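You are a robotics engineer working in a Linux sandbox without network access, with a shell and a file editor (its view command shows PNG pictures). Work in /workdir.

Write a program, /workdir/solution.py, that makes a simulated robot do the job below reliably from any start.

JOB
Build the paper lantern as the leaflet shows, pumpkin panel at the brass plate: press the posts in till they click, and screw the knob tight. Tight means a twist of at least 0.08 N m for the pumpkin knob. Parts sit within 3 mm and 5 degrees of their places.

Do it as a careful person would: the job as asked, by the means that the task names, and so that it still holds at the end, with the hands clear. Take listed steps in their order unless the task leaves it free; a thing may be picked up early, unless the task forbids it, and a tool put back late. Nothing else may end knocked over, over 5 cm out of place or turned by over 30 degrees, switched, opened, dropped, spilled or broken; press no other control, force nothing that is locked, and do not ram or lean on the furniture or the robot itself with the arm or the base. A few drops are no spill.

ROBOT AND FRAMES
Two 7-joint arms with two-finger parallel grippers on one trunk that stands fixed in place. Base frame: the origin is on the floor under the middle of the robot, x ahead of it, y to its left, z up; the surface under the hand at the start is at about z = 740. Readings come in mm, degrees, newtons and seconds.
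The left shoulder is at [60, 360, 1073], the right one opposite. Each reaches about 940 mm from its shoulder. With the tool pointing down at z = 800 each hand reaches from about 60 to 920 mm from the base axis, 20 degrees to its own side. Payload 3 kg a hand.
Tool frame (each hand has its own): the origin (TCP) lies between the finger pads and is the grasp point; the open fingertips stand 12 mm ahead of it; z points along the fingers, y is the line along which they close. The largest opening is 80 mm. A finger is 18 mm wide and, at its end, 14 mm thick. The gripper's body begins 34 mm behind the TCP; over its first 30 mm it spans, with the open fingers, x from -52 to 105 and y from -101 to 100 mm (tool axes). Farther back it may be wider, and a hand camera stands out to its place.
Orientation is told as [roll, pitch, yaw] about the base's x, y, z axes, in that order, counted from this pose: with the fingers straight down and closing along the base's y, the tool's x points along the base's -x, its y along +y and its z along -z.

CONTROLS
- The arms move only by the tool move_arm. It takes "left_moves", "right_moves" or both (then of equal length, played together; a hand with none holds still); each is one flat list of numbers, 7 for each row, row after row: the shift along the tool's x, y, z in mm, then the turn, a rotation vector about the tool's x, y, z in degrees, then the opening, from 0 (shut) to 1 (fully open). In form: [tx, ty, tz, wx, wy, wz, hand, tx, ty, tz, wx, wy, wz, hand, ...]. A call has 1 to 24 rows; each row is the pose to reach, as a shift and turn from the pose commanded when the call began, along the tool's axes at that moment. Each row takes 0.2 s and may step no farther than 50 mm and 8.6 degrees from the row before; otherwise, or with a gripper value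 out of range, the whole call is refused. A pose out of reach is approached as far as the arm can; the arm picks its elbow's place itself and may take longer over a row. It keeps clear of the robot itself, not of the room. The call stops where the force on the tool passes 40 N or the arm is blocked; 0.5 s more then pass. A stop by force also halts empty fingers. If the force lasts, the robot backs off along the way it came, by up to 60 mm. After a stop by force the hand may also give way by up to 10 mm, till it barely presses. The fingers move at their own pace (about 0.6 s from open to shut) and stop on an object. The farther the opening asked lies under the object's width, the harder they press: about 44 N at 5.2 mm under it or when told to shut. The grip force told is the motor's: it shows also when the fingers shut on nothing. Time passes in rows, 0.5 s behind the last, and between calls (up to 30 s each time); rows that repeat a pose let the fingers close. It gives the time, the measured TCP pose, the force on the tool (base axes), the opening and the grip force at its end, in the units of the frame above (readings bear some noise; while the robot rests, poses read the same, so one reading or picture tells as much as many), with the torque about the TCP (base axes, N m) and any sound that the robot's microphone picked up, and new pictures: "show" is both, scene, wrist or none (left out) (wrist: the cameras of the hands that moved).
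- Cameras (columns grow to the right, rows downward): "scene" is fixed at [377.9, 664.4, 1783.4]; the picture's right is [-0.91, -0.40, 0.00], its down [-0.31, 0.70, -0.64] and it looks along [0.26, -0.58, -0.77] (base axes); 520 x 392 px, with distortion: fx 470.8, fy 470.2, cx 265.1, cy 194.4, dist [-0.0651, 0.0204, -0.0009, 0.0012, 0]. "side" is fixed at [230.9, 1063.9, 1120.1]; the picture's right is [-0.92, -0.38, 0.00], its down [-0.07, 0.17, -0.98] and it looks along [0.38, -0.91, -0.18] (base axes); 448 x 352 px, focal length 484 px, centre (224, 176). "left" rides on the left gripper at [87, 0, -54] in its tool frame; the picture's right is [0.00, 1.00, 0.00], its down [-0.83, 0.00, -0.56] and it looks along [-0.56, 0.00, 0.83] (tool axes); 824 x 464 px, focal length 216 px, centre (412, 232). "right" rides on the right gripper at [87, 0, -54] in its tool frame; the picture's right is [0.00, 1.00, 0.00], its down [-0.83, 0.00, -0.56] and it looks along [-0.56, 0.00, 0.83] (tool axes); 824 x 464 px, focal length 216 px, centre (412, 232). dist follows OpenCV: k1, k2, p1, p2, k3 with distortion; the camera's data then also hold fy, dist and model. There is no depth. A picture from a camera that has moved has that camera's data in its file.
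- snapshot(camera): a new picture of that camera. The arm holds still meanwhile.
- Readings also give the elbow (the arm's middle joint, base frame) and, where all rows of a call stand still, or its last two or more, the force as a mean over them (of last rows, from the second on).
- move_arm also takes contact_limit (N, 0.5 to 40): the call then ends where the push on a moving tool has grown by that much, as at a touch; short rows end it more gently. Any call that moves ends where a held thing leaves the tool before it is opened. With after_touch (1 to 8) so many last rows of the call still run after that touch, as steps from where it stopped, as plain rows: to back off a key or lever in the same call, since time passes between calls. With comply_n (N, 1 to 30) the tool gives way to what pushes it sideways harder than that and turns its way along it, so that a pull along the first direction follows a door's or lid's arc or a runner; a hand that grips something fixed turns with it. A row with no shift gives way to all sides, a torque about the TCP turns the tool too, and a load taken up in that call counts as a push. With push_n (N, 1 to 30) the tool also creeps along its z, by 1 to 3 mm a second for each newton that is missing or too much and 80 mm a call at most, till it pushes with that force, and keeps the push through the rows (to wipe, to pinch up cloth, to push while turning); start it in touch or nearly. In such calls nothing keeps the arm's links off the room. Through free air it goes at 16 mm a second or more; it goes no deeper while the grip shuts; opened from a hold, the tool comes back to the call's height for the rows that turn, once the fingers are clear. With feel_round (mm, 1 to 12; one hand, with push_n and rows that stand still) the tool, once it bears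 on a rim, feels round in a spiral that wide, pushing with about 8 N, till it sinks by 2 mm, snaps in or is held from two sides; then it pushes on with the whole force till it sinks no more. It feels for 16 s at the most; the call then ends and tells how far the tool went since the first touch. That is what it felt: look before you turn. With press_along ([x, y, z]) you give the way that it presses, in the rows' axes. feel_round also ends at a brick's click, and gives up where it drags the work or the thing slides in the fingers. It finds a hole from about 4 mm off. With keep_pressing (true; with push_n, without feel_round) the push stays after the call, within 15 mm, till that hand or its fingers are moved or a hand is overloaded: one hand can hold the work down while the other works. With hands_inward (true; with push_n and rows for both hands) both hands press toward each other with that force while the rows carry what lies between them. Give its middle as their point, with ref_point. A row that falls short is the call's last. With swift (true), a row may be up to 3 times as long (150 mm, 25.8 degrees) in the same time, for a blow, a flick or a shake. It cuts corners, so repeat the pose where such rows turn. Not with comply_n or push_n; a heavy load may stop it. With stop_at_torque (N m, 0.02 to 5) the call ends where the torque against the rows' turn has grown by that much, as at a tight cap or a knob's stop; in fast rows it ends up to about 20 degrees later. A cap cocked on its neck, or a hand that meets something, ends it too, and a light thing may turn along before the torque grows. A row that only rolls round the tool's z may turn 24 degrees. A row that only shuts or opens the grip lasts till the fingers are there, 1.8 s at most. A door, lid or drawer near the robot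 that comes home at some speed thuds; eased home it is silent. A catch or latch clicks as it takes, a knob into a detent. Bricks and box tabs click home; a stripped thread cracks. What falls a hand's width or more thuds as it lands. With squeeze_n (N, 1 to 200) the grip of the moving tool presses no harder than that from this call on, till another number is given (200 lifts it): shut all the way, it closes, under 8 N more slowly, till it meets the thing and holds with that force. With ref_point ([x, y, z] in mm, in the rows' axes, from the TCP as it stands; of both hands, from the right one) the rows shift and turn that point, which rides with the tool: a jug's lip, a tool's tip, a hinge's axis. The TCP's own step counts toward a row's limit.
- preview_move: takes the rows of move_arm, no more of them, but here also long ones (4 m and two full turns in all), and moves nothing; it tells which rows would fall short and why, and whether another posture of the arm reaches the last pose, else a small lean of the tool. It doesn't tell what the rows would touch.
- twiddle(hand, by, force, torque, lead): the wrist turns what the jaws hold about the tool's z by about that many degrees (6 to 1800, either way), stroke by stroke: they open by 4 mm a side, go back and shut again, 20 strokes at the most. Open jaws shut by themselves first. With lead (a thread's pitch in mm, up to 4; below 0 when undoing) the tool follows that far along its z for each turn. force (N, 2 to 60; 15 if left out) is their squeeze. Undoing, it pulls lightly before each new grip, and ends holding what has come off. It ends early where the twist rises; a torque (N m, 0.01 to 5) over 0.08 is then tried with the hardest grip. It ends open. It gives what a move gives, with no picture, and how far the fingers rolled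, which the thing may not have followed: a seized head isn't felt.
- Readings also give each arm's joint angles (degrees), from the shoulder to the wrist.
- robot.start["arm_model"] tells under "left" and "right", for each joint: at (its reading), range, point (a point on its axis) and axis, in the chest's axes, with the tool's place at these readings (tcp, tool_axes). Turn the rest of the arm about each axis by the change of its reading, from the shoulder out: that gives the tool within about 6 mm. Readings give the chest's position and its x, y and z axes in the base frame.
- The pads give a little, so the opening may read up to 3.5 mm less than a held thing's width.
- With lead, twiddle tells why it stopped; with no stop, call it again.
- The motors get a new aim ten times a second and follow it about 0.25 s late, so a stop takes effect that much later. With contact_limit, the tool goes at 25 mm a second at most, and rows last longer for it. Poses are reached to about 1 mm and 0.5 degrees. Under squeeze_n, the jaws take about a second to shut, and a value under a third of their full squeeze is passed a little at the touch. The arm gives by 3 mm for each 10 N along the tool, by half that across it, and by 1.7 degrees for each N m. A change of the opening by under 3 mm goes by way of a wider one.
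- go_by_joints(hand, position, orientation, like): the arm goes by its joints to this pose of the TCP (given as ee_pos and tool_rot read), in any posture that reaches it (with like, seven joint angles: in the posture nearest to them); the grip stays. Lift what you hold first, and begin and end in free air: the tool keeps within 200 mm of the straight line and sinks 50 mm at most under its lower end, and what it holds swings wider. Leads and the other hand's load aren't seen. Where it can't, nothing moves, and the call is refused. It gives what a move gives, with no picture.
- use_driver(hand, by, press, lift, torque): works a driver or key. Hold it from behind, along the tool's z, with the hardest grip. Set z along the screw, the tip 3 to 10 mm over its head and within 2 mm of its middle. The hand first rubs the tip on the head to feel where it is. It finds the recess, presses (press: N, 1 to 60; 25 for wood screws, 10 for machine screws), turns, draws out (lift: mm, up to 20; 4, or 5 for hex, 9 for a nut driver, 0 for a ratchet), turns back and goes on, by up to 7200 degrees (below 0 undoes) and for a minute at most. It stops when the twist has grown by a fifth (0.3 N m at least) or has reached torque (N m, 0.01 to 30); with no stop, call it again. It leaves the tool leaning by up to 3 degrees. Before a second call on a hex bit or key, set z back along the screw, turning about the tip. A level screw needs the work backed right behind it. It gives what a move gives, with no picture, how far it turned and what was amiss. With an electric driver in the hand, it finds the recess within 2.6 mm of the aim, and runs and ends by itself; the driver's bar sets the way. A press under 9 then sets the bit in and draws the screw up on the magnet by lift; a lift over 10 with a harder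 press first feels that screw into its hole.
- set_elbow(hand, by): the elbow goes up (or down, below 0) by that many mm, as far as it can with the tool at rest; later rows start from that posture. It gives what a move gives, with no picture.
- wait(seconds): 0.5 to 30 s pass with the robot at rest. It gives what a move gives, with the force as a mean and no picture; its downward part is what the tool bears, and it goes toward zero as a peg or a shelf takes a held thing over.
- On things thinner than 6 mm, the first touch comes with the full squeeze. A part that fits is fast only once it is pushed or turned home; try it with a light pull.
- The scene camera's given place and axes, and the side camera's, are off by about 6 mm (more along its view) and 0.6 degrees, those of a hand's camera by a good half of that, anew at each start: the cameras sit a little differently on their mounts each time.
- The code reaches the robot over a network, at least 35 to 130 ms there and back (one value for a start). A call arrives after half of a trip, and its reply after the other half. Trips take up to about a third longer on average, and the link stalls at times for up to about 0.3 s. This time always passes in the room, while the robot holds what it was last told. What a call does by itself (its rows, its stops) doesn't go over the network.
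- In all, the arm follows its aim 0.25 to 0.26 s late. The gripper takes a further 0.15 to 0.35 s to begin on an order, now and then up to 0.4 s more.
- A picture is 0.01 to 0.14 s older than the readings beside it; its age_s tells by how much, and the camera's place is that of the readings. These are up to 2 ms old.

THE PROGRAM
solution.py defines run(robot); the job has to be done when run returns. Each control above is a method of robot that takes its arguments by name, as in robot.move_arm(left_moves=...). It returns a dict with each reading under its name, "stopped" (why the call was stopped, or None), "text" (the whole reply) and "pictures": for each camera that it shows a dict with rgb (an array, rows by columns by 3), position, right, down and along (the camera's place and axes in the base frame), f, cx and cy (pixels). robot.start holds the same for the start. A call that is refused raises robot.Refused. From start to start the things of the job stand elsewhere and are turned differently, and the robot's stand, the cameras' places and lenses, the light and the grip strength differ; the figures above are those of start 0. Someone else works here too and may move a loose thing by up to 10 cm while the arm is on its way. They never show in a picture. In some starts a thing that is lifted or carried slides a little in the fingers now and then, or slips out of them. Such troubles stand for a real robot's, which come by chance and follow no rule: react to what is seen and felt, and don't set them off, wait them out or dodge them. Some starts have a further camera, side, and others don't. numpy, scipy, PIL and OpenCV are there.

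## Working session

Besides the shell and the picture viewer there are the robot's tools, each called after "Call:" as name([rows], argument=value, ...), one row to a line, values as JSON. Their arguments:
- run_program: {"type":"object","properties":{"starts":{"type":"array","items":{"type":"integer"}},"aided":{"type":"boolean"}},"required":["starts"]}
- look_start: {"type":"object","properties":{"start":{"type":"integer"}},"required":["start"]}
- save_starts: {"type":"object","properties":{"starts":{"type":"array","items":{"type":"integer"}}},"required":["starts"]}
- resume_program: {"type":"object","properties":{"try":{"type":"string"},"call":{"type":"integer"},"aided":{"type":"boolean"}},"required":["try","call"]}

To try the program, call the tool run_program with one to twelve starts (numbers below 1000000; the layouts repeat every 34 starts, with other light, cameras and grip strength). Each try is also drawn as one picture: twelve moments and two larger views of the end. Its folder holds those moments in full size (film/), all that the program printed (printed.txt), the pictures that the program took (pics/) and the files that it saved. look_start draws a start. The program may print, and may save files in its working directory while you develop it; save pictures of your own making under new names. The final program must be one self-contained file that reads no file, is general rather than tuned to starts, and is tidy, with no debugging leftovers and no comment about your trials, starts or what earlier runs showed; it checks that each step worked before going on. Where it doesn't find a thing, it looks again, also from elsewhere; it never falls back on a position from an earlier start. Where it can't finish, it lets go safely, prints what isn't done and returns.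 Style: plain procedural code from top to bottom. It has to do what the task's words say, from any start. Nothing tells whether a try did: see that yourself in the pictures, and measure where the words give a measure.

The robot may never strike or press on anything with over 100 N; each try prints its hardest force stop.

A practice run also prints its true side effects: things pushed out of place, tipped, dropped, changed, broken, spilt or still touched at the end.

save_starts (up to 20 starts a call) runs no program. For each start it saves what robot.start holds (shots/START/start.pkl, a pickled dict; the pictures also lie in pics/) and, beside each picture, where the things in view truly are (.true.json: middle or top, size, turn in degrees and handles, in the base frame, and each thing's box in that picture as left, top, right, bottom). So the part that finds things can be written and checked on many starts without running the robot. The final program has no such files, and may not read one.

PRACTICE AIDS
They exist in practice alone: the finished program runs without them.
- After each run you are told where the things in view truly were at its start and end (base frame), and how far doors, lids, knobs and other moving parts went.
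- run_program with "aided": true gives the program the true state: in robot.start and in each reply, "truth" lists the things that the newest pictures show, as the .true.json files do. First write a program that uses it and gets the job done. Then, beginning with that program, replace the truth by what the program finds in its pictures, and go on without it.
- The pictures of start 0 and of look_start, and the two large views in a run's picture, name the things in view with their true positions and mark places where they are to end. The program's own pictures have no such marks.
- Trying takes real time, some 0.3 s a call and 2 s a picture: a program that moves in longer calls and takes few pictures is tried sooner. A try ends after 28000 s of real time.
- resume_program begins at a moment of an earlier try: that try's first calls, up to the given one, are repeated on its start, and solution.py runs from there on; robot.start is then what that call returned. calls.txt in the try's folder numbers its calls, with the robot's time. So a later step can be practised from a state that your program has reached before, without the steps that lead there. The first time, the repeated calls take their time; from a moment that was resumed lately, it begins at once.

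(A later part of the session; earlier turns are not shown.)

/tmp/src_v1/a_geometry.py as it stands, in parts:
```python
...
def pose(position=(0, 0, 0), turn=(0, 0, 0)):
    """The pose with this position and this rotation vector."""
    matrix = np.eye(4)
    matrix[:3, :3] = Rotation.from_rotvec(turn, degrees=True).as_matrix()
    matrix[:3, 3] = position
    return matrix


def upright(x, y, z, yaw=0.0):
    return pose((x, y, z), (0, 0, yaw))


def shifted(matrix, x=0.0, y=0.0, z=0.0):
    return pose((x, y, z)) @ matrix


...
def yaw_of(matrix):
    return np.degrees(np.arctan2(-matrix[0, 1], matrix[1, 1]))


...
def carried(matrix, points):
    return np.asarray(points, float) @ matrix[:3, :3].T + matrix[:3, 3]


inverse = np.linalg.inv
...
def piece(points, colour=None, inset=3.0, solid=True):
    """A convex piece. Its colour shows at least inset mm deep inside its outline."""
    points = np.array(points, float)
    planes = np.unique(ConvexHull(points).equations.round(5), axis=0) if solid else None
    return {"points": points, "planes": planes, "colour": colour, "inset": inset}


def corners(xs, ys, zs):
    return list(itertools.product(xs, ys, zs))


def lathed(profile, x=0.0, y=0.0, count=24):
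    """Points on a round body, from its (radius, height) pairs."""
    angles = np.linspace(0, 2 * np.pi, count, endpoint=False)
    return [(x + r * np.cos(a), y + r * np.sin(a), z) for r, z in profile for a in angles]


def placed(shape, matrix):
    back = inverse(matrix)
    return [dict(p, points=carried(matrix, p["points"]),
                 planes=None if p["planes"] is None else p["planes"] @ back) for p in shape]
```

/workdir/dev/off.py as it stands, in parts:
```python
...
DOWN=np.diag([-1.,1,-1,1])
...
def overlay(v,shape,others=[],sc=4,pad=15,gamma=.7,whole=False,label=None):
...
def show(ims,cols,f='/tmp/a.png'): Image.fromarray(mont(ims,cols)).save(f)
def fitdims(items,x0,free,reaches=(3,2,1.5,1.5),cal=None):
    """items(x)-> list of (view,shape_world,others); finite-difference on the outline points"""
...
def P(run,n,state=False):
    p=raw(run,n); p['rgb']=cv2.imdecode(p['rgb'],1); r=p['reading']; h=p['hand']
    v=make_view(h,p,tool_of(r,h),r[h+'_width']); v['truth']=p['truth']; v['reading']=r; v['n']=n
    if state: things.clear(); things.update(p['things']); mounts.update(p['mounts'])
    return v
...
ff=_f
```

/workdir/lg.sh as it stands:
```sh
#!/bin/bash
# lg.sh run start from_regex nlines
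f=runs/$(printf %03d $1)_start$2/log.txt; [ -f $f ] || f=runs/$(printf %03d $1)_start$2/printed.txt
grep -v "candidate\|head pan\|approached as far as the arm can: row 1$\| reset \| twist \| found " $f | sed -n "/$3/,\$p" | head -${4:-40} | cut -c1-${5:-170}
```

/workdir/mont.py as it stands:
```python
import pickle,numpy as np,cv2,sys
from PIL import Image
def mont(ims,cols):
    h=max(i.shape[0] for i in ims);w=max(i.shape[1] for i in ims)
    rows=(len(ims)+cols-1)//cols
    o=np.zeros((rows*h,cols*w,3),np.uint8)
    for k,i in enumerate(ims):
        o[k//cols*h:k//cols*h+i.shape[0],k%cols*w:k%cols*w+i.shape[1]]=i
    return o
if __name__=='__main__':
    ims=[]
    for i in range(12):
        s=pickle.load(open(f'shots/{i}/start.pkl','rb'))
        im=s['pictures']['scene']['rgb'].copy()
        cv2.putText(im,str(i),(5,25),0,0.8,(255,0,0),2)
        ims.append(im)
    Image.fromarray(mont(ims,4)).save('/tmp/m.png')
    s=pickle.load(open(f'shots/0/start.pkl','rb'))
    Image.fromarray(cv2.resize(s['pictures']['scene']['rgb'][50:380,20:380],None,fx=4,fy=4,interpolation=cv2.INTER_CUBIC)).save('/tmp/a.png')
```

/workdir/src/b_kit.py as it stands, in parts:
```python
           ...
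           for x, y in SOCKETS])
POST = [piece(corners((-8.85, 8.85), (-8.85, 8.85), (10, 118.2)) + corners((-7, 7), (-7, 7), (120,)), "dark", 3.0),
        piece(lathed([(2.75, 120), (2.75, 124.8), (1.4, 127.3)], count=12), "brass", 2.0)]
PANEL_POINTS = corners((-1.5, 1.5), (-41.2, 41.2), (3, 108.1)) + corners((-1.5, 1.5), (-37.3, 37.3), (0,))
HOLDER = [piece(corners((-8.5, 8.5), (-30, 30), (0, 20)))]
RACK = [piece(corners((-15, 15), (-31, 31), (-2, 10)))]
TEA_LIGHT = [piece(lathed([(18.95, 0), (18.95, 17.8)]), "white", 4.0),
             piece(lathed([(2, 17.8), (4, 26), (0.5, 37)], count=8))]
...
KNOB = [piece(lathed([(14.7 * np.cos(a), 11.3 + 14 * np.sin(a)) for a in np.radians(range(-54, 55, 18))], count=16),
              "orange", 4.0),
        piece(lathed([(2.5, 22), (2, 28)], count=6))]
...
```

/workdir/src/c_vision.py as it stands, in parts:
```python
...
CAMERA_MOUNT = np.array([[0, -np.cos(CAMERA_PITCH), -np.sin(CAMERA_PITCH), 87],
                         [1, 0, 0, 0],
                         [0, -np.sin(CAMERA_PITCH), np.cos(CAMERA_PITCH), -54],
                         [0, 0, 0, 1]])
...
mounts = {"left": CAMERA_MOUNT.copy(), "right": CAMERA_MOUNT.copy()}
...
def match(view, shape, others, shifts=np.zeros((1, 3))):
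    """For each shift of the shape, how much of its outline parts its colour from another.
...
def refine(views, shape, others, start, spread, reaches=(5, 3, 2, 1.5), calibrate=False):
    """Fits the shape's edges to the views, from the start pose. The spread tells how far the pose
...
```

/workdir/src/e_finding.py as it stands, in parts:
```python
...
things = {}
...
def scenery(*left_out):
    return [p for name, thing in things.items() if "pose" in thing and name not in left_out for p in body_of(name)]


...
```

```bash
cd /workdir/dev; cat > t9.py <<'E'
from off import *
leans=[np.eye(4)]+[pose((0,0,9))@pose(turn=(20*np.cos(a),20*np.sin(a),0))@pose((0,0,-9)) for a in np.radians(range(0,360,45))]
ims=[]
for run,ns,st in (((15,2),[57],0),((15,2),[58],0),((15,2),[59],0),((15,2),[1,2,3,16,17,18],57),((15,1),[43],0),((15,1),[44],0),((15,1),[45],0),((15,7),[43],0),((15,7),[44],0),((15,7),[45],0)):
    P(run,st or ns[0],state=True); vs=[P(run,n) for n in ns]
    t=things['tea light']; start=upright(*t['pose'][:2,3],744)
    fits=[refine(vs,t['shape'],scenery('tea light'),start@l,t['spread'],(8,5,3,2,1.5)) for l in leans]
    print(run,ns,[(x['centre'],x['tilt']) for x in vs[0]['truth'] if 'tea l' in x['name']])
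    b=max(fits,key=lambda f:f[1])
    for w,s in [fits[0]]+sorted(fits,key=lambda f:-f[1])[:3]: print('    ',ff(w),round(s,2))
    ims.append(overlay(vs[0],placed(t['shape'],b[0]),[],sc=400))
show(ims,4)
E
python t9.py
```

```text
(15, 2) [57] [([691.0, -412.0, 763.0], 19)]
     <691.6 -408.0 743.4|0.5 -0.1 0.0> 0.69
     <691.4 -405.5 744.5|20.0 0.2 0.0> 1.0
     <692.9 -406.1 745.4|13.7 -13.3 0.1> 0.94
     <689.1 -406.4 745.2|14.4 13.5 -0.1> 0.84
(15, 2) [58] [([691.0, -412.0, 763.0], 19)]
     <692.7 -408.2 744.4|0.3 -0.1 0.0> 0.54
     <691.9 -405.1 745.2|19.9 1.4 0.3> 0.98
     <688.6 -405.7 746.2|15.0 13.3 -0.2> 0.61
     <695.6 -409.0 742.3|-14.5 -14.4 -0.0> 0.59
(15, 2) [59] [([691.0, -412.0, 763.0], 19)]
     <693.9 -408.0 742.2|0.4 0.3 0.0> 0.36
     <691.3 -405.5 745.6|19.6 1.7 0.3> 0.97
     <688.3 -405.4 745.5|17.0 11.2 -0.7> 0.64
     <696.5 -409.6 745.3|0.7 -20.0 0.1> 0.5
(15, 2) [1, 2, 3, 16, 17, 18] [([691.0, -411.0, 763.0], 20)]
     <691.3 -409.6 746.0|0.8 -0.1 0.0> 0.57
     <690.8 -405.4 746.1|20.3 0.8 0.1> 0.99
     <693.1 -406.5 745.6|14.5 -13.5 0.1> 0.78
     <688.6 -406.4 746.9|14.4 11.7 -0.3> 0.75
(15, 1) [43] [([638.0, -48.0, 764.0], 0)]
     <638.2 -48.1 745.1|-0.1 -0.1 0.0> 1.0
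     <638.2 -48.1 745.1|-0.1 -0.1 0.0> 1.0
     <636.7 -49.7 745.2|-13.8 13.5 0.0> 1.0
     <638.5 -50.5 745.2|-19.4 0.0 -0.0> 0.88
(15, 1) [44] [([638.0, -48.0, 764.0], 0)]
     <638.2 -47.9 745.1|-0.9 1.0 0.0> 1.0
     <638.2 -47.9 745.1|-0.9 1.0 0.0> 1.0
     <640.5 -46.1 744.9|13.4 -14.6 -0.1> 0.68
     <635.2 -51.3 747.1|-13.7 12.9 0.1> 0.63
(15, 1) [45] [([638.0, -48.0, 764.0], 0)]
     <638.7 -47.7 745.4|-1.1 1.1 0.0> 1.0
     <638.7 -47.7 745.4|-1.1 1.1 0.0> 1.0
     <639.7 -43.2 745.4|19.2 -0.2 -0.0> 0.58
     <642.5 -46.6 745.7|0.5 -18.7 0.1> 0.55
(15, 7) [43] [([585.0, -113.0, 764.0], 0)]
     <585.4 -112.9 745.6|-0.1 0.2 0.0> 1.0
     <585.4 -112.9 745.6|-0.1 0.2 0.0> 1.0
     <582.8 -112.9 745.9|-0.1 19.3 0.0> 0.94
     <583.8 -111.3 746.0|13.6 13.6 0.0> 0.91
(15, 7) [44] [([585.0, -113.0, 764.0], 0)]
     <585.6 -112.9 745.8|-0.1 1.5 0.0> 0.96
     <585.6 -112.9 745.8|-0.1 1.5 0.0> 0.96
     <588.9 -114.4 744.3|-14.1 -14.1 -0.0> 0.65
     <588.5 -113.1 744.9|-0.4 -19.6 -0.1> 0.6
(15, 7) [45] [([585.0, -113.0, 764.0], 0)]
     <585.3 -113.3 745.9|-0.1 1.7 0.0> 1.0
     <585.3 -113.3 745.9|-0.1 1.7 0.0> 1.0
     <580.7 -113.2 746.9|0.4 16.0 -0.1> 0.54
     <589.9 -110.6 745.3|13.4 -14.0 -0.1> 0.49
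```

View /tmp/a.png

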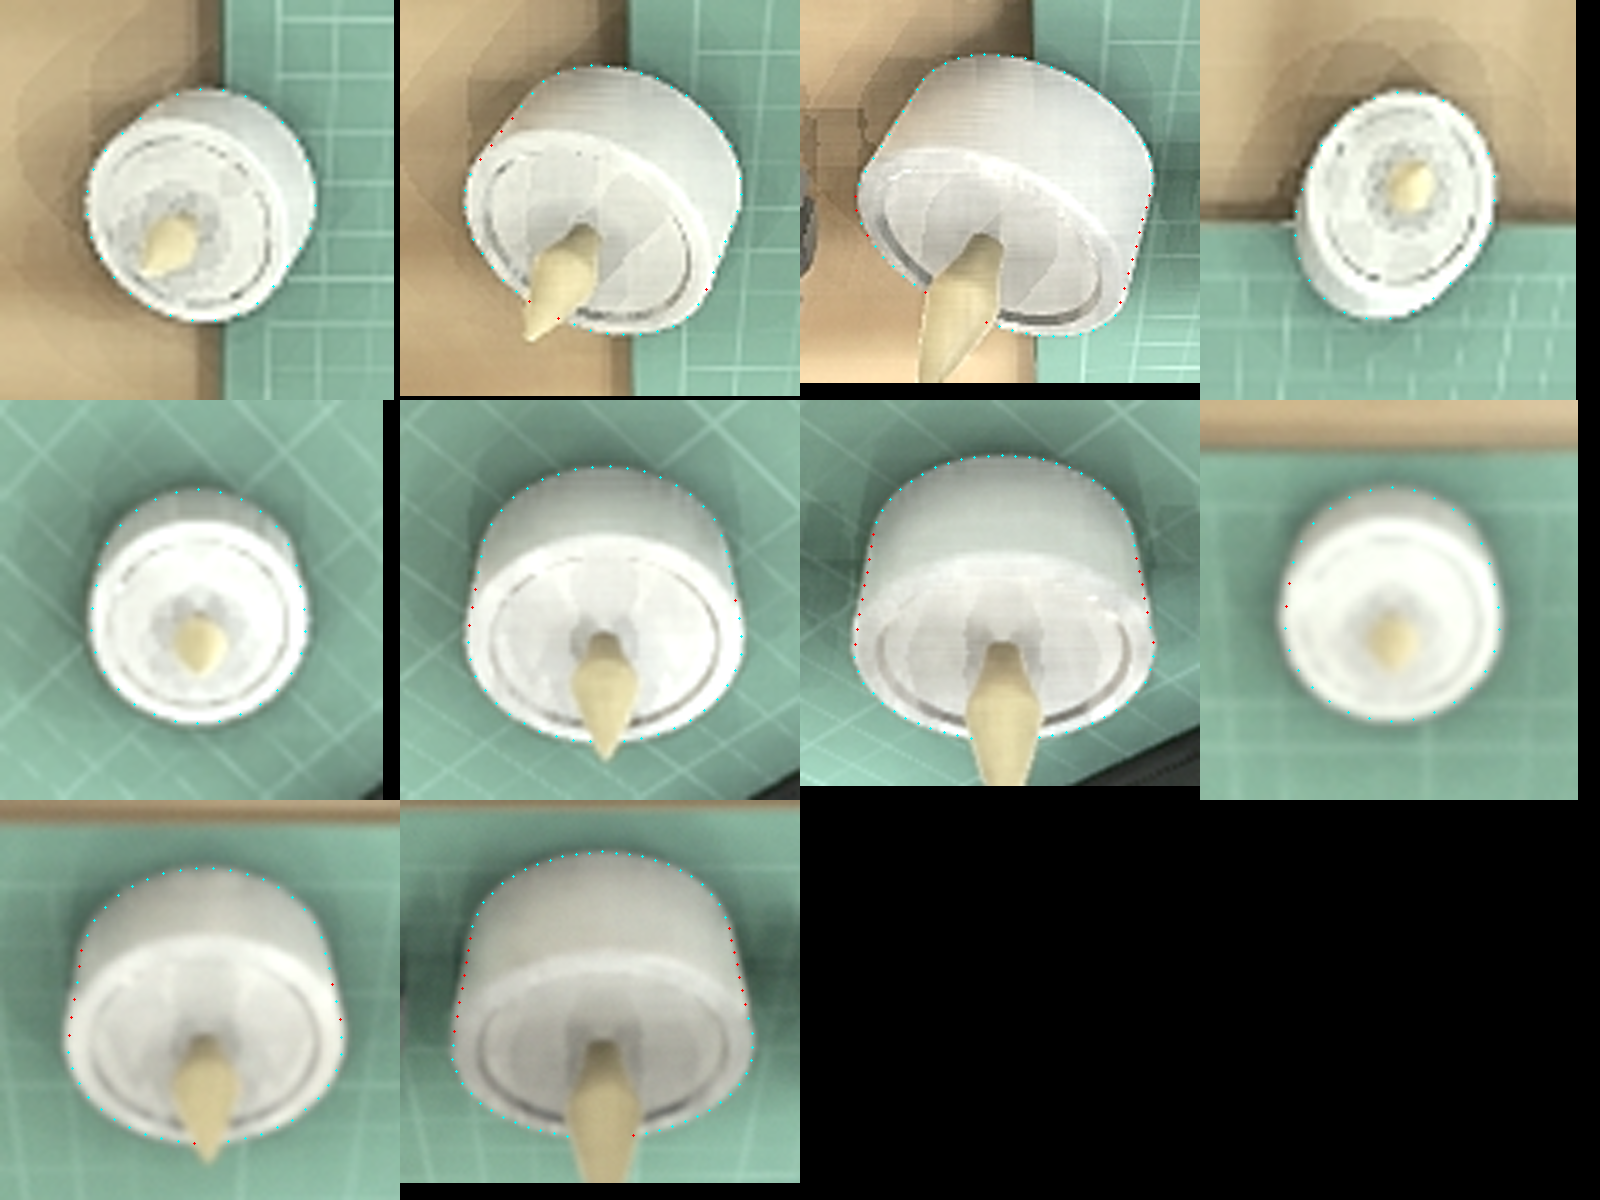

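```bash
cd /workdir; grep -h " lowered \| sits " runs/015_start{1,4,6,7,8}/printed.txt | cut -d' ' -f4- | sort -k1,2 -s | cut -c1-110 | awk 'NR%2==0' | head -70
```

```text
lowered acorn panel 0.22 <-0.7 0.6 -0.2|-0.1 0.1 0.1> [ 0.2 -1.4  0. ] [ 0.01  0.07 -0.01] 
lowered acorn panel 0.10 <0.1 0.1 -0.1|0.2 -0.0 0.0> [-0.2 -0.5  0.9] [0.01 0.04 0.02] 
lowered acorn panel 0.02 <-0.1 0.3 0.0|0.0 0.1 0.2> [-0.7  0.4  1.3] [-0.02 -0.01  0.01] 
lowered bat panel -0.16 <0.5 0.6 0.2|0.1 -0.1 0.2> [-1.5  0.4  1. ] [-0.01 -0.02  0.04] 
lowered bat panel -0.03 <0.6 -0.1 0.0|0.2 -0.0 0.2> [-0.9 -1.2  1.3] [ 0.   -0.03 -0.02] 
lowered knob 6.14 <0.1 0.1 -6.2|-0.1 0.1 0.0> [0.1 0.2 0. ] [-0.04 -0.01  0.05] 
lowered knob 9.23 <-2.2 0.2 -9.0|-0.2 0.2 0.1> [0.2 0.9 0.9] [-0.02  0.   -0.01] 
lowered knob 8.80 <-1.0 -0.6 -8.8|-0.1 0.3 -0.0> [-0.1 -0.2  0.3] [ 0.   -0.03 -0.04] 
lowered leaf panel -0.59 <0.0 0.4 0.6|-0.1 0.0 0.2> [ 0.6 -0.2  0.7] [0.04 0.   0.01] 
lowered leaf panel -1.48 <-0.3 0.5 1.5|-0.1 0.0 -0.1> [ 0.8 -0.1  0.1] [-0.01 -0.03 -0.04] 
lowered post 1 -0.06 <-0.4 -0.2 0.1|-0.1 -0.1 -0.1> [-1.3  3.1  9.3] [ 0.03  0.13 -0.08] heard: snap
lowered post 3 0.26 <-0.9 -0.2 -0.3|0.1 -0.2 -0.3> [-2.9  0.3 11.5] [0.09 0.07 0.04] heard: snap
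lowered post 1 9.22 <-1.4 0.1 -9.1|0.1 -0.0 -0.3> [ 0.  -0.5 -0.3] [-0.01  0.03  0.  ] 
lowered post 2 0.05 <-0.3 -0.7 -0.0|-0.0 0.1 0.2> [-4.2  1.5 12. ] [ 0.11  0.15 -0.04] heard: snap
lowered post 4 0.11 <0.1 -0.2 -0.1|-0.1 -0.1 0.2> [0.9 0.3 0.7] [-0.07 -0.03  0.  ] heard: snap
lowered post 2 0.26 <0.2 -0.1 -0.3|-0.0 0.0 0.1> [-3.5  2.2 11.8] [ 0.12  0.22 -0.03] heard: snap
lowered post 4 0.56 <0.3 -0.2 -0.6|-0.1 -0.0 0.3> [-6.2  3.  13.3] [ 0.08  0.15 -0.03] heard: snap
lowered post 2 0.25 <0.1 -0.4 -0.2|-0.0 0.0 -0.2> [-3.7  2.1 11.1] [ 0.02  0.16 -0.04] heard: snap
lowered post 4 0.29 <-0.5 -0.6 -0.3|-0.1 -0.1 -0.1> [-3.5  1.3 14.6] [ 0.03  0.12 -0.06] heard: snap
lowered post 1 -0.03 <-0.7 -0.5 0.1|-0.0 -0.1 -0.1> [-4.   1.5 11. ] [0.13 0.12 0.07] heard: snap
lowered post 3 8.97 <-0.8 -0.8 -9.0|0.0 0.2 -0.2> [-0.1  0.4 -0.2] [ 0.02 -0.04 -0.04] 
lowered post 4 0.40 <0.3 0.1 -0.4|0.0 -0.1 0.0> [-6.1  3.6 16.3] [0.07 0.12 0.01] heard: snap
lowered pumpkin panel 108.20 <-0.7 -0.2 -108.2|0.1 0.1 0.1> [-0.6  0.1  0.1] [0.04 0.01 0.  ] 
lowered pumpkin panel 106.90 <-0.1 0.6 -106.9|0.2 -0.1 -0.2> [-0.3  0.4  0.2] [ 0.    0.01 -0.01] 
lowered pumpkin panel 109.00 <0.8 -0.6 -109.0|-0.1 -0.0 0.2> [-0.8 -0.1  0.3] [0.01 0.05 0.  ] 
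lowered pumpkin panel -0.03 <-1.1 0.5 0.2|-0.0 0.1 -0.2> [-0.2  0.7 -0.3] [-0.02  0.02  0.03] 
lowered roof -0.26 <0.8 1.0 0.3|0.2 0.0 -0.3> [-1.1  0.  -0.2] [-0.09  0.    0.01] 
lowered roof -0.45 <0.5 0.4 0.5|0.0 0.1 -0.3> [-0.1  0.4  0.3] [0.08 0.   0.02] 
lowered tea light 0.99 <-0.3 -0.6 -1.0|-0.1 0.0 -0.2> [0.1 0.2 0.4] [ 0.02  0.01 -0.03] 
lowered tea light 1.22 <-0.2 -0.3 -1.2|0.1 0.2 -0.3> [-0.8 -0.3 -0.2] [0. 0. 0.] 
lowered tea light 5.07 <0.5 0.0 -5.1|0.0 -0.1 0.1> [ 0.9  0.6 -0.3] [0.02 0.   0.03] 
sits acorn panel <-0.1 -0.0 0.0|0.0 -0.0 0.0> 0.96 [0.71]
sits acorn panel <0.0 -0.0 -0.0|-0.0 0.0 -0.0> 1.00 [0.69]
sits acorn panel <0.2 0.0 -0.1|0.0 0.0 0.2> 0.95 [0.7]
sits bat panel <0.1 -0.0 -0.1|-0.0 0.0 -0.1> 1.00 [0.71]
sits bat panel <-0.0 -0.0 0.0|-0.0 -0.0 -0.0> 0.83 [0.71]
sits knob <0.6 0.2 2.0|-0.0 0.0 -0.0> 0.76 [0.9]
sits knob <0.0 0.0 0.0|0.0 0.0 -0.0> 0.00 [0.]
sits knob <0.5 -0.1 0.5|0.0 0.0 -0.0> 0.11 [0.]
sits leaf panel <0.2 0.0 -0.1|0.0 0.0 0.1> 0.87 [0.7]
sits leaf panel <-0.4 -0.0 0.1|-0.0 -0.0 -0.0> 0.87 [0.71]
sits post 1 <0.7 -0.4 -0.0|-0.1 0.1 -0.3> 1.00 [0.91]
sits post 3 <-0.1 0.0 0.0|-0.0 0.1 -0.0> 0.88 [0.87]
sits post 1 <-0.0 0.0 0.1|-0.1 0.0 0.0> 1.00 [0.82]
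sits post 3 <-0.2 0.1 0.7|-0.1 0.0 -0.0> 0.93 [0.87]
sits post 1 <0.3 -0.3 0.2|-0.0 0.0 -0.1> 1.00 [0.78]
sits post 3 <-0.2 -0.1 0.7|-0.0 0.1 -0.0> 0.95 [0.9]
sits post 1 <-0.2 -0.1 0.2|0.0 -0.0 0.1> 0.96 [0.8]
sits post 3 <-0.2 0.0 0.8|-0.0 0.0 -0.1> 0.97 [0.88]
sits post 1 <-0.1 0.0 0.3|0.0 -0.0 0.1> 1.00 [0.87]
sits post 3 <-0.1 -0.1 0.7|-0.0 0.1 -0.0> 0.95 [0.87]
sits pumpkin panel <0.2 -0.0 -0.1|-0.0 0.0 -0.2> 1.00 [0.69]
sits pumpkin panel <0.1 -0.0 -0.0|-0.0 0.0 -0.4> 1.00 [0.68]
sits pumpkin panel <0.4 -0.0 -0.2|-0.0 0.0 -0.1> 1.00 [0.68]
sits roof <-0.9 0.5 -0.2|-0.0 0.2 0.3> 0.98 [0.94]
sits roof <-0.4 1.0 -0.5|-0.2 0.2 0.3> 0.97 [0.96]
sits tea light <-0.1 -0.2 0.2|0.0 -0.0 0.0> 1.00 [1.]
sits tea light <-0.2 -0.2 0.1|0.0 0.0 0.0> 1.00 [1.]
sits tea light <-0.3 -0.1 0.0|0.0 -0.0 -0.0> 1.00 [1.]
```

```bash
cd /workdir; grep -c " lowered " runs/015_start*/printed.txt; grep -H " lowered " runs/015_start*/printed.txt | awk '{for(i=1;i<=NF;i++) if($i ~ /^</){v=$(i-1); break}; if (v>2.5) print}' | cut -c10-140 | grep -v "start[05].*leaf"; ./lg.sh 15 8 "closed pumpkin" 40 130 | grep -v ">>"
```

```text
runs/015_start0/printed.txt:10
runs/015_start1/printed.txt:12
runs/015_start2/printed.txt:5
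runs/015_start4/printed.txt:13
runs/015_start5/printed.txt:10
runs/015_start6/printed.txt:12
runs/015_start7/printed.txt:12
runs/015_start8/printed.txt:14
start1/printed.txt:332s c196 p53 lowered acorn panel 108.35 <-1.8 0.7 -108.3|0.0 0.0 0.0> [-0.4 -0.2  0.1] [ 0.02 -0.05  0.02] 
start1/printed.txt:564s c327 p86 lowered knob 6.14 <0.1 0.1 -6.2|-0.1 0.1 0.0> [0.1 0.2 0. ] [-0.04 -0.01  0.05] 
start2/printed.txt:239s c116 p31 lowered post 1 10.24 <-2.4 -0.8 -10.0|0.1 -0.1 0.2> [0.6 0.9 0.8] [ 0.02 -0.01 -0.01] 
start4/printed.txt:219s c114 p31 lowered post 1 9.22 <-1.4 0.1 -9.1|0.1 -0.0 -0.3> [ 0.  -0.5 -0.3] [-0.01  0.03  0.  ] 
start4/printed.txt:523s c310 p82 lowered pumpkin panel 108.20 <-0.7 -0.2 -108.2|0.1 0.1 0.1> [-0.6  0.1  0.1] [0.04 0.01 0.  ] 
start4/printed.txt:616s c364 p97 lowered knob 8.46 <-0.4 0.2 -8.5|-0.1 -0.0 -0.1> [-0.5  0.   0.3] [ 0.01  0.04 -0.02] 
start6/printed.txt:568s c324 p83 lowered pumpkin panel 106.90 <-0.1 0.6 -106.9|0.2 -0.1 -0.2> [-0.3  0.4  0.2] [ 0.    0.01 -0.01] 
start6/printed.txt:658s c378 p98 lowered knob 9.23 <-2.2 0.2 -9.0|-0.2 0.2 0.1> [0.2 0.9 0.9] [-0.02  0.   -0.01] 
start7/printed.txt:461s c273 p71 lowered pumpkin panel 109.00 <0.8 -0.6 -109.0|-0.1 -0.0 0.2> [-0.8 -0.1  0.3] [0.01 0.05 0.  ] 
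start7/printed.txt:552s c328 p86 lowered knob 8.80 <-1.0 0.2 -8.7|0.2 -0.2 0.2> [ 0.1 -0.6  0.4] [-0.01  0.01  0.01] 
start8/printed.txt:252s c129 p35 lowered post 1 10.14 <-2.3 -0.5 -9.9|-0.1 -0.0 -0.1> [-0.5  0.3  1. ] [-0.02 -0.03 -0.02] 
start8/printed.txt:324s c181 p50 lowered post 3 8.97 <-0.8 -0.8 -9.0|0.0 0.2 -0.2> [-0.1  0.4 -0.2] [ 0.02 -0.04 -0.04] 
start8/printed.txt:417s c236 p65 lowered tea light 5.07 <0.5 0.0 -5.1|0.0 -0.1 0.1> [ 0.9  0.6 -0.3] [0.02 0.   0.03] 
start8/printed.txt:674s c388 p104 lowered knob 8.80 <-1.0 -0.6 -8.8|-0.1 0.3 -0.0> [-0.1 -0.2  0.3] [ 0.   -0.03 -0.04] 
582s c334 p90 closed pumpkin panel 2.50 <0.4 -0.9 -0.4|-0.0 -0.1 0.2>
      TRUE p91 pumpkin lantern panel (678.0, 19.0, 968.0) -90.0 0
587s c338 p91 held pumpkin panel <0.2 -0.1 0.0|-0.0 0.1 -0.0> 1.00
587s c338 p91 measure foot <724.3 18.7 746.0|0.0 0.0 -0.3> 0.89 0.84
      TRUE p92 pumpkin lantern panel (678.0, 19.0, 936.0) -90.0 0
589s c340 p92 held pumpkin panel <0.0 -0.0 -0.0|-0.0 0.0 -0.0> 1.00
589s c340 p92 measure foot <724.0 18.8 746.0|0.0 0.0 -0.1> 0.91 0.85
600s c344 p92 lowered pumpkin panel -0.03 <-1.1 0.5 0.2|-0.0 0.1 -0.2> [-0.2  0.7 -0.3] [-0.02  0.02  0.03] 
      TRUE p93 pumpkin lantern panel (677.0, 18.0, 816.0) -90.0 0
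      TRUE p93 corner post (677.0, 65.0, 816.0) -90.0 0
606s c349 p93 measure foot <723.9 18.3 746.0|0.0 0.0 0.1> 0.86 0.72
606s c349 p93 sits pumpkin panel <0.4 -0.0 -0.2|-0.0 0.0 -0.1> 1.00 [0.68]
606s c349 p93 plan roof right 0 [ 662.93 -211.3   781.86    0.07   -0.04    9.47] 0 0 9.00
615s c354 p94 measure roof <662.9 -211.2 746.0|0.0 0.0 9.6> 0.96 0.93
619s c356 p95 measure roof <662.8 -211.4 745.9|0.1 0.1 9.5> 1.00 0.98
622s c358 p96 measure roof <663.3 -211.2 746.0|0.1 0.1 9.5> 0.96 0.96
624s c359 p96 closed roof 33.80 <0.0 -0.7 0.1|-0.3 0.1 0.2>
      TRUE p97 lantern roof (724.0, 19.0, 949.0) -90.0 1
630s c363 p97 held roof <-0.4 0.2 -0.0|-0.1 -0.2 -0.0> 0.98
630s c363 p97 measure foot <724.1 18.4 746.0|0.0 0.0 0.1> 0.92 0.62
      TRUE p98 lantern roof (723.0, 18.0, 915.0) -90.0 1
631s c365 p98 held roof <0.0 -0.0 -0.0|-0.0 -0.1 -0.0> 0.97
631s c365 p98 measure foot <724.1 18.6 746.0|0.0 0.0 0.2> 0.94 0.44
638s c367 p98 lowered roof -0.17 <-0.2 0.2 0.2|0.1 0.0 0.0> [ 0.4  0.5 -0.9] [ 0.1  -0.05  0.01] 
      TRUE p99 lantern roof (723.0, 18.0, 897.0) -90.0 0
      TRUE p99 lantern foot (724.0, 18.0, 757.0) -90.0 0
642s c371 p99 measure foot <724.2 18.6 746.0|0.0 0.0 0.3> 0.93 0.48
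642s c371 p99 sits roof <-0.8 -1.0 -0.2|0.1 0.1 -0.1> 1.00 [0.97]
642s c371 p99 plan knob right 0 [ 811.92 -210.07  761.71    0.      0.      0.  ] 0 0 4.00
646s c374 p100 measure knob <812.2 -210.3 746.1|0.0 0.0 0.0> 1.00 1.00
652s c377 p101 measure knob <811.7 -210.6 746.6|0.0 0.0 0.0> 0.95 0.95
655s c379 p102 measure knob <811.7 -210.3 745.8|0.0 0.0 0.0> 0.80 0.92
657s c380 p102 closed knob 27.40 <-0.3 -0.2 0.6|0.0 0.2 0.0>
      TRUE p103 pumpkin knob (724.0, 21.0, 980.0) 77.0 0
662s c384 p103 held knob <-0.2 -0.0 -0.3|0.0 -0.0 0.0> 0.67
662s c384 p103    loose <-0.3 -0.0 -0.4|0.0 3.9 0.0> 0.72 
662s c384 p103 measure foot <723.3 17.6 746.0|0.0 0.0 0.2> 0.85 0.81
      TRUE p104 pumpkin knob (724.0, 19.0, 949.0) 77.0 0
667s c386 p104 held knob <-0.1 0.0 -0.1|-0.0 -0.0 0.0> 0.75
667s c386 p104    loose <-0.3 0.0 -0.2|0.0 6.0 -0.0> 0.89 SLID
```

```bash
cd /workdir; sed -n 124,136p runs/015_start8/calls.txt | cut -c1-260; ./lg.sh 15 8 "plan post 1" 34 150 | grep -v "TRUE"
```

```text
124 245.0 s move_arm
125 245.0 s snapshot
126 247.7 s move_arm
127 247.8 s snapshot
128 249.0 s move_arm
129 252.5 s move_arm
130 252.6 s snapshot
131 253.7 s move_arm
132 254.5 s move_arm
133 254.5 s snapshot
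134 255.9 s move_arm
135 256.0 s snapshot
136 257.2 s move_arm
226s c111 p30 plan post 1 left 0 [690.07 148.78 846.    -0.11  -7.98  -1.39] 0 0 4.00
233s c116 p31 measure post 1 <690.5 148.6 748.0|0.0 0.1 -0.3> 1.00 1.00
234s c118 p32 measure post 1 <690.2 148.5 748.0|0.0 0.1 -0.1> 0.97 0.97
238s c120 p33 measure post 1 <688.6 148.7 748.0|0.0 0.1 -0.4> 0.93 0.98
240s c121 p33 closed post 1 17.80 <0.6 1.0 -1.0|0.4 0.1 0.3>
245s c125 p34 held post 1 <0.1 -0.0 0.3|-0.1 -0.0 0.0> 0.82
245s c125 p34    loose <0.1 -0.0 0.4|-0.1 -0.0 0.0> 0.82 
245s c125 p34 measure foot <722.9 20.6 746.0|0.0 0.0 -0.1> 0.78 0.80
248s c127 p35 held post 1 <0.1 -0.0 0.0|-0.0 -0.0 0.0> 0.94
248s c127 p35 measure foot <722.6 20.9 746.0|0.0 0.0 -0.2> 0.78 0.79
252s c129 p35 lowered post 1 10.14 <-2.3 -0.5 -9.9|-0.1 -0.0 -0.1> [-0.5  0.3  1. ] [-0.02 -0.03 -0.02] 
252s c130 p36 held post 1 <0.1 -0.0 -0.0|-0.0 -0.0 0.0> 0.91
254s c133 p37 held post 1 <0.0 -0.0 -0.0|-0.0 -0.0 0.0> 0.89
254s c133 p37 measure foot <722.4 20.2 746.0|0.0 0.0 -0.0> 0.84 0.78
256s c135 p38 held post 1 <0.0 -0.0 -0.0|-0.0 -0.0 0.0> 0.99
256s c135 p38 measure foot <722.3 20.2 746.0|0.0 0.0 -0.2> 0.79 0.78
      >> heard: snap
263s c138 p38 lowered post 1 -0.03 <-0.7 -0.5 0.1|-0.0 -0.1 -0.1> [-4.   1.5 11. ] [0.13 0.12 0.07] heard: snap
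269s c143 p39 measure foot <723.2 19.6 746.0|0.0 0.0 0.2> 0.96 0.79
269s c143 p39 sits post 1 <-0.1 0.0 0.3|0.0 -0.0 0.1> 1.00 [0.87]
269s c143 p39 plan post 2 left 0 [690.07 210.63 846.    -0.01  -0.03  -0.27] 0 0 4.00
272s c146 p40 measure post 2 <690.2 210.6 748.0|-0.0 0.0 -0.2> 1.00 0.94
274s c148 p41 measure post 2 <690.5 210.5 748.0|0.0 0.0 -0.2> 1.00 0.93
277s c150 p42 measure post 2 <689.3 210.7 748.0|0.0 0.1 -0.2> 0.61 0.97
279s c151 p42 closed post 2 17.80 <0.7 0.8 -1.1|-0.0 -0.0 -0.2>
285s c155 p43 held post 2 <-0.0 -0.1 -0.3|-0.1 0.0 0.0> 0.82
```

```bash
cd /workdir/dev; cat > t10.py <<'E'
from off import *
import re
res=[];ims=[]
for s in (0,1,2,4,5,6,7,8):
    txt=open(f'/workdir/runs/015_start{s}/printed.txt').read().split('\n')
    for l in txt:
        m=re.match(r'\d+s c\d+ p(\d+) closed (post \d) ',l)
        if not m: continue
        n,name=int(m[1]),m[2]
        P((15,s),n-1,state=True); vs=[P((15,s),k) for k in (n-2,n-1,n)]
        t=things[name]; o=scenery(name)
        tx=690 if s in (0,5,8) else 640
        f=[refine(v,t['shape'],o,t['pose'],t['spread'],(5,3,2,1.5))[0] for v in ([vs[0]],[vs[1]],[vs[2]],vs)]
        res.append([w[0,3]-tx for w in f]); print(s,name,np.array(res[-1]),np.array([w[1,3] for w in f]),vs[0]['hand'],round(yaw_of(vs[0]['tool']@DOWN)))
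        if s in (8,) and name in('post 1','post 2'):
            w=f[1].copy(); w[0,3]=tx
            ims+= [overlay(v,placed(t['shape'],w),o,sc=800) for v in vs[1:]]
print(np.mean(res,0),np.std(res,0)); show(ims,4)
E
python t10.py
```

```text
0 post 1 [ 0.71  0.48 -0.69  0.2 ] [148.82 148.52 148.79 148.66] left -2
0 post 2 [ 0.38  1.44 -0.61  1.25] [210.25 210.48 210.87 210.45] left 0
0 post 3 [ 0.88  1.16 -0.53  0.64] [272.75 272.6  272.85 272.72] left -1
0 post 4 [ 1.31  1.06 -0.48  0.85] [334.76 334.67 334.61 334.66] left 0
1 post 1 [ 0.53  0.16 -0.14  0.18] [198.69 198.59 198.81 198.73] left -1
1 post 2 [0.43 0.39 0.11 0.26] [260.7  260.75 260.86 260.81] left -2
1 post 3 [ 0.5   0.23 -0.04  0.24] [322.67 322.77 322.76 322.77] left -3
1 post 4 [0.68 0.75 0.15 0.64] [384.61 384.56 384.41 384.47] left -1
2 post 1 [ 0.28  0.68 -0.57 -0.06] [148.89 148.91 148.93 148.95] left 0
2 post 2 [ 0.46  0.34 -1.16  0.24] [210.83 211.1  210.76 210.97] left 1
2 post 3 [ 0.54  0.14 -0.93  0.11] [273.04 272.71 272.93 272.97] left 0
2 post 4 [ 0.01  0.41 -0.68 -0.25] [335.04 335.07 334.95 334.98] left 0
4 post 1 [ 0.53  0.27 -0.79 -0.17] [148.91 149.26 148.93 149.09] left -1
4 post 2 [ 0.66  0.46 -0.73  0.1 ] [211.42 211.19 211.08 211.2 ] left 0
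4 post 3 [ 0.36  0.41 -0.76 -0.03] [273.23 272.95 273.19 273.2 ] left 0
4 post 4 [ 0.84  0.1  -0.79 -0.13] [335.32 334.96 334.9  334.98] left 0
5 post 1 [ 0.59  0.31 -0.7   0.18] [98.47 98.67 98.66 98.62] left 0
5 post 2 [ 0.5   0.6  -0.39  0.32] [160.77 160.63 160.61 160.63] left 0
5 post 3 [ 0.21  0.55 -0.85  0.01] [222.4  222.45 222.46 222.46] left -1
5 post 4 [ 0.75  0.39 -0.26  0.13] [284.6  284.59 284.66 284.65] left 0
6 post 1 [ 0.86  0.72 -0.36  0.19] [48.92 48.89 48.84 48.87] left -1
6 post 2 [ 0.55  0.45 -0.59  0.48] [111.1  111.23 110.93 111.06] left -1
6 post 3 [ 0.68  0.61 -0.52  0.42] [172.89 173.06 172.9  172.96] left -2
6 post 4 [ 0.73  0.38 -0.39  0.29] [234.65 235.01 234.75 234.8 ] left 0
7 post 1 [ 0.18  0.07 -0.99 -0.41] [148.96 148.92 148.93 148.93] left 0
7 post 2 [ 0.07  0.38 -0.92 -0.28] [210.71 210.59 210.74 210.71] left 1
7 post 3 [ 0.27  0.05 -1.15 -0.21] [273.05 272.78 272.83 272.83] left 0
7 post 4 [ 0.49  0.53 -1.22  0.49] [334.78 335.17 334.7  334.88] left 0
8 post 1 [ 0.44  0.24 -1.33  0.09] [148.59 148.53 148.72 148.66] left -2
8 post 2 [ 0.18  0.54 -0.72 -0.17] [210.66 210.55 210.67 210.66] left 0
8 post 3 [ 0.05  0.18 -0.75 -0.13] [272.38 272.68 272.61 272.57] left -1
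8 post 4 [ 0.61  0.9  -0.58  0.07] [334.67 334.33 334.47 334.5 ] left -1
[ 0.51  0.48 -0.64  0.17] [0.27 0.31 0.35 0.34]
```

View /tmp/a.png

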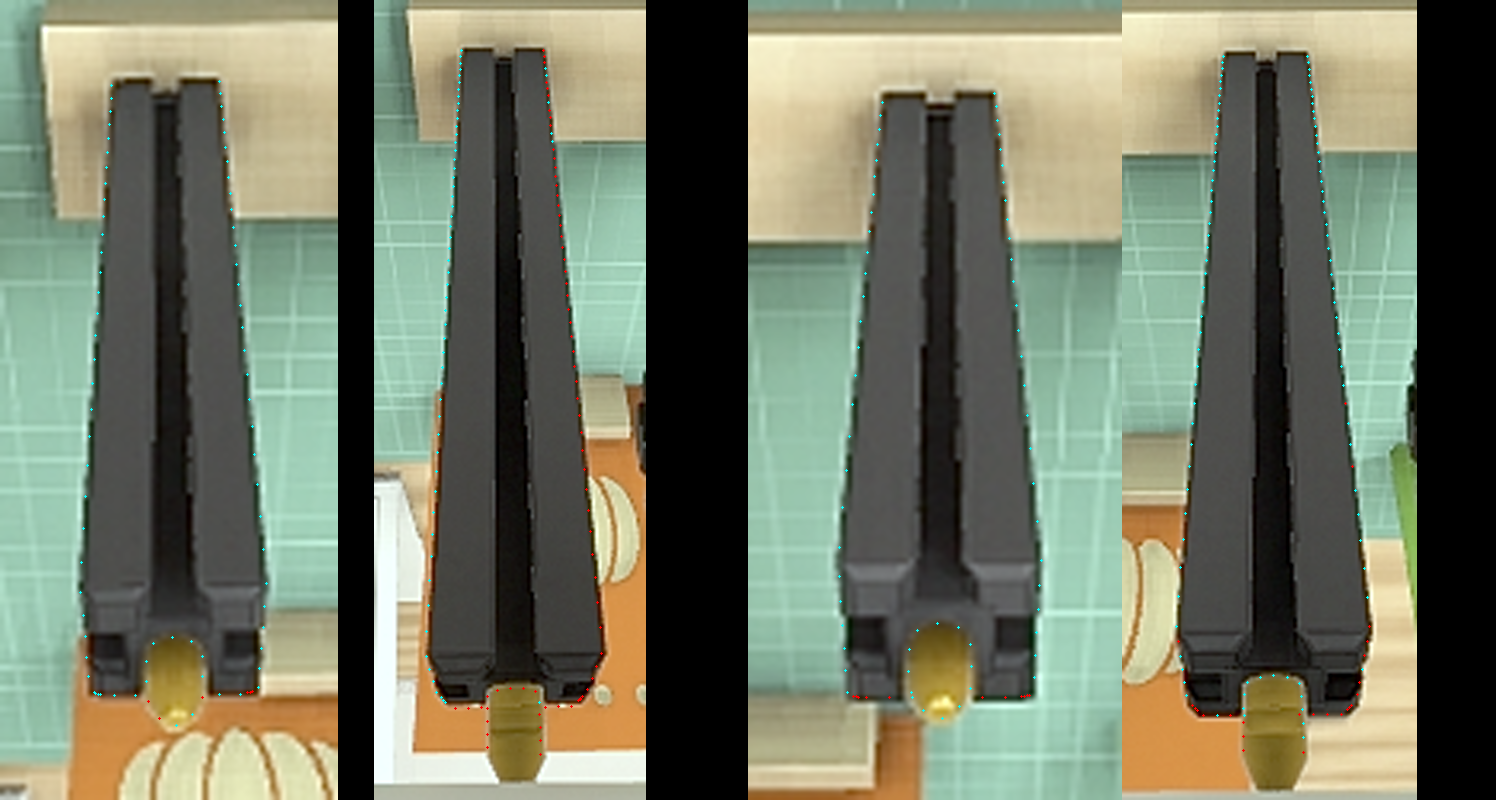

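```bash
cd /workdir/dev; cat > t11.py <<'E'
from off import *
import re
data=[]
for s in (0,1,2,4,5,6,7,8):
    txt=open(f'/workdir/runs/015_start{s}/printed.txt').read().split('\n')
    for l in txt:
        m=re.match(r'\d+s c\d+ p(\d+) closed (post \d) ',l)
        if not m: continue
        n,name=int(m[1]),m[2]
        P((15,s),n-1,state=True); vs=[P((15,s),k) for k in (n-2,n-1,n)]
        t=things[name]; o=scenery(name,'stands')
        tx=690 if s in (0,5,8) else 640
        w=refine(vs,t['shape'],o,t['pose'],t['spread'],(3,2,1.5))[0]
        w=upright(tx,w[1,3],748)
        for v in vs: v['tool']=v['tool']@mounts[v['hand']]@inverse(CAMERA_MOUNT)
        data.append((vs,w,o))
mounts.update(left=CAMERA_MOUNT,right=CAMERA_MOUNT)
def shape(x):
    a=x['a'];b=x['b']
    return [piece(corners((-a, a), (-a, a), (x['z0'], x['z1'])) + corners((-b, b), (-b, b), (x['z2'],)), "dark", 3.0,solid=True),
        piece(lathed([(x['r'], x['p0']), (x['r'], x['p1']), (x['r2'], x['p2'])], count=12), "brass", 2.0)]
x0=dict(a=8.85,b=7,z0=10,z1=118.2,z2=120,r=2.75,p0=120,p1=124.8,p2=127.3,r2=1.4)
def items(x):
    sh=shape(x); return [(v,placed(sh,w),o) for vs,w,o in data[::2] for v in vs]
x=fitdims(items,x0,list(x0),reaches=(3,2,1.5))
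for xx in (x0,x):
    sh=shape(xx); r=[]
    for vs,w,o in data:
        f=[refine(v,sh,o,w,(4,4,0,.3,.3,3),(5,3,2,1.5)) for v in ([vs[0]],[vs[1]],[vs[2]],vs)]
        r.append([carried(q,[(0,0,10)])[0,0]-w[0,3] for q,_ in f]+[carried(q,[(0,0,98)])[0,0]-w[0,3] for q,_ in f]+[s for _,s in f])
    print(np.mean(r,0),'\n',np.std(r,0))
E
time python t11.py
```

```text
n 4351 med 0.193 inl 0.91 {'a': 8.92, 'b': 7.75, 'z0': 10.37, 'z1': 118.4, 'z2': 119.92, 'r': 2.71, 'p0': 120.16, 'p1': 124.85, 'p2': 127.41, 'r2': 1.58}
[ 0.36  0.32 -0.22  0.17  0.49  0.45 -0.28  0.38  0.98  0.98  0.9   0.96] 
 [0.23 0.32 0.33 0.25 0.24 0.32 0.32 0.27 0.02 0.03 0.09 0.03]
[ 0.13  0.07 -0.01  0.04  0.17  0.08 -0.03  0.07  0.98  0.98  0.95  0.96] 
 [0.22 0.3  0.25 0.21 0.23 0.33 0.26 0.21 0.02 0.02 0.04 0.03]
real	0m55.014s
user	0m51.805s
sys	0m3.633s
```

```bash
cd /workdir; python - <<'E'
def sub(f,a,b):
    s=open(f).read(); assert s.count(a)==1,(f,a,s.count(a)); open(f,'w').write(s.replace(a,b))
sub('src/b_kit.py','''POST = [piece(corners((-8.85, 8.85), (-8.85, 8.85), (10, 118.2)) + corners((-7, 7), (-7, 7), (120,)), "dark", 3.0),
        piece(lathed([(2.75, 120), (2.75, 124.8), (1.4, 127.3)], count=12), "brass", 2.0)]''',
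'''POST = [piece(corners((-8.9, 8.9), (-8.9, 8.9), (10.3, 118.4)) + corners((-7.7, 7.7), (-7.7, 7.7), (119.9,)), "dark"),
        piece(lathed([(2.7, 120.1), (2.7, 124.9), (1.6, 127.4)], count=12), "brass", 2.0)]''')
sub('src/b_kit.py','(-31, 31), (-2, 10)','(-31, 31), (-2, 9.3)')
E
cd dev; cat > t12.py <<'E'
from off import *
import re,collections
R=collections.defaultdict(list)
for s in (0,1,4,5,6,7,8):
    txt=open(f'/workdir/runs/015_start{s}/printed.txt').read().split('\n')
    for l in txt:
        m=re.match(r'\d+s c\d+ p(\d+) closed (\w+ panel|knob|roof|tea light) ',l)
        if not m: continue
        n,name=int(m[1]),m[2]
        P((15,s),n-1,state=True); vs=[P((15,s),k) for k in (n-2,n-1,n)]
        t=things[name]; o=scenery(name)
        f=[refine(v,t['shape'],o,t['pose'],t['spread'],(5,3,2,1.5))[0] for v in ([vs[0]],[vs[1]],[vs[2]],vs)]
        T=inverse(vs[2]['tool'])
        e=np.array([(T@w)[:3,3]-(T@f[3])[:3,3] for w in f[:3]])
        R[name.split()[-1]].append(e.ravel())
for k,v in R.items(): print(k,len(v),'\n',np.mean(v,0),'\n',np.std(v,0))
E
time python t12.py
```

```text
light 9 
 [-0.45  0.03  0.69 -0.75 -0.01  0.88 -0.86 -0.03  0.56] 
 [0.3  0.21 0.6  0.37 0.13 0.48 0.64 0.19 0.42]
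panel 24 
 [ 0.07 -0.09 -0.    0.01 -0.    0.   -0.04 -0.04 -0.  ] 
 [0.22 0.2  0.01 0.19 0.17 0.01 0.19 0.13 0.  ]
roof 5 
 [ 0.2   0.05 -0.38  0.11 -0.08 -0.14 -0.12 -0.01  0.04] 
 [0.28 0.12 0.19 0.09 0.08 0.11 0.2  0.03 0.05]
knob 5 
 [ 0.   -0.09 -0.44  0.57 -0.11 -0.83  0.7   0.03 -0.18] 
 [0.3  0.27 0.43 0.21 0.13 0.4  0.19 0.03 0.2 ]
real	0m29.906s
user	0m29.047s
sys	0m1.017s
```

```bash
cd /workdir/dev; cat > t13.py <<'E'
from off import *
import re,collections
def load(which):
    data=[]
    for s in (0,1,4,5,6,7,8):
        for l in open(f'/workdir/runs/015_start{s}/printed.txt').read().split('\n'):
            m=re.match(r'\d+s c\d+ p(\d+) closed (%s) '%which,l)
            if not m: continue
            n,name=int(m[1]),m[2]
            P((15,s),n-1,state=True); vs=[P((15,s),k) for k in (n-2,n-1,n)]
            t=things[name]; o=scenery(name)
            if abs(t['pose'][2,3]-746)>2.5: continue
            for v in vs: v['tool']=v['tool']@mounts[v['hand']]@inverse(CAMERA_MOUNT)
            data.append((vs,upright(*t['pose'][:2,3],746),o))
    mounts.update(left=CAMERA_MOUNT,right=CAMERA_MOUNT)
    return data
def go(data,shape,x0):
    x=dict(x0)
    for i in range(len(data)): x[f'x{i}']=0.;x[f'y{i}']=0.
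    def items(x):
        sh=shape(x); return [(v,placed(sh,shifted(w,x[f'x{i}'],x[f'y{i}'])),o) for i,(vs,w,o) in enumerate(data) for v in vs]
    y=fitdims(items,x,list(x),reaches=(4,3,2.5))
    for xx in (x,y):
        sh=shape(xx); r=[]
        for vs,w,o in data:
            f=[refine(v,sh,o,w,(5,5,2,0,0,0),(5,3,2,1.5)) for v in ([vs[0]],[vs[1]],[vs[2]],vs)]
            T=inverse(vs[2]['tool'])
            r.append([((T@q)[0,3]-(T@f[3][0])[0,3]) for q,_ in f[:3]]+[q[2,3]-746 for q,_ in f]+[s for _,s in f])
        print(np.mean(r,0),'\n',np.std(r,0))
go(load('tea light'),lambda x:[piece(lathed([(x['r0'],x['z0']),(x['r1'],x['z1'])]),'white',4.),TEA_LIGHT[1]],dict(r0=18.95,r1=18.95,z0=0.,z1=17.8))
go(load('knob'),lambda x:[piece(lathed([(x['a'] * np.cos(a), x['c'] + x['b'] * np.sin(a)) for a in np.radians(np.linspace(x['lo'], x['hi'], 7))], count=16),"orange", 4.0),KNOB[1]],dict(a=14.7,b=14,c=11.3,lo=-54,hi=54))
E
time python t13.py | cut -c1-200
```

```text
n 977 med 0.16 inl 0.97 {'r0': 19.14, 'r1': 19.04, 'z0': 1.16, 'z1': 17.49, 'x0': 0.04, 'y0': -0.14, 'x1': 0.25, 'y1': -0.44, 'x2': -0.3, 'y2': 0.01, 'x3': -0.42, 'y3': -0.31, 'x4': 0.08, 'y4': -0.32,
[ 0.11 -0.29 -1.23 -0.23 -0.63 -0.94 -0.31  1.    0.99  0.98  0.94] 
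 [0.16 0.37 0.56 0.17 0.34 0.25 0.12 0.   0.02 0.02 0.04]
[-0.14 -0.06  0.01 -0.19 -0.07  0.03  0.02  1.    1.    0.99  0.99] 
 [0.13 0.14 0.19 0.21 0.24 0.11 0.12 0.   0.   0.02 0.01]
n 568 med 0.328 inl 0.76 {'a': 14.8, 'b': 14.31, 'c': 10.83, 'lo': -42.06, 'hi': 35.29, 'x0': 0.49, 'y0': -0.17, 'x1': 0.42, 'y1': -0.0, 'x2': 0.09, 'y2': -0.04, 'x3': -0.18, 'y3': 0.93, 'x4': 0.33, '
[-0.06  0.53  0.68  0.04  0.61 -0.01 -0.2   1.    0.98  0.83  0.87] 
 [0.28 0.2  0.2  0.17 0.25 0.48 0.35 0.   0.03 0.06 0.03]
[ 0.    0.05  0.12 -0.18  0.3   0.09  0.07  1.    0.96  0.98  0.96] 
 [0.27 0.12 0.17 0.14 0.21 0.24 0.24 0.   0.06 0.02 0.04]
real	0m16.758s
user	0m16.120s
sys	0m0.789s
```

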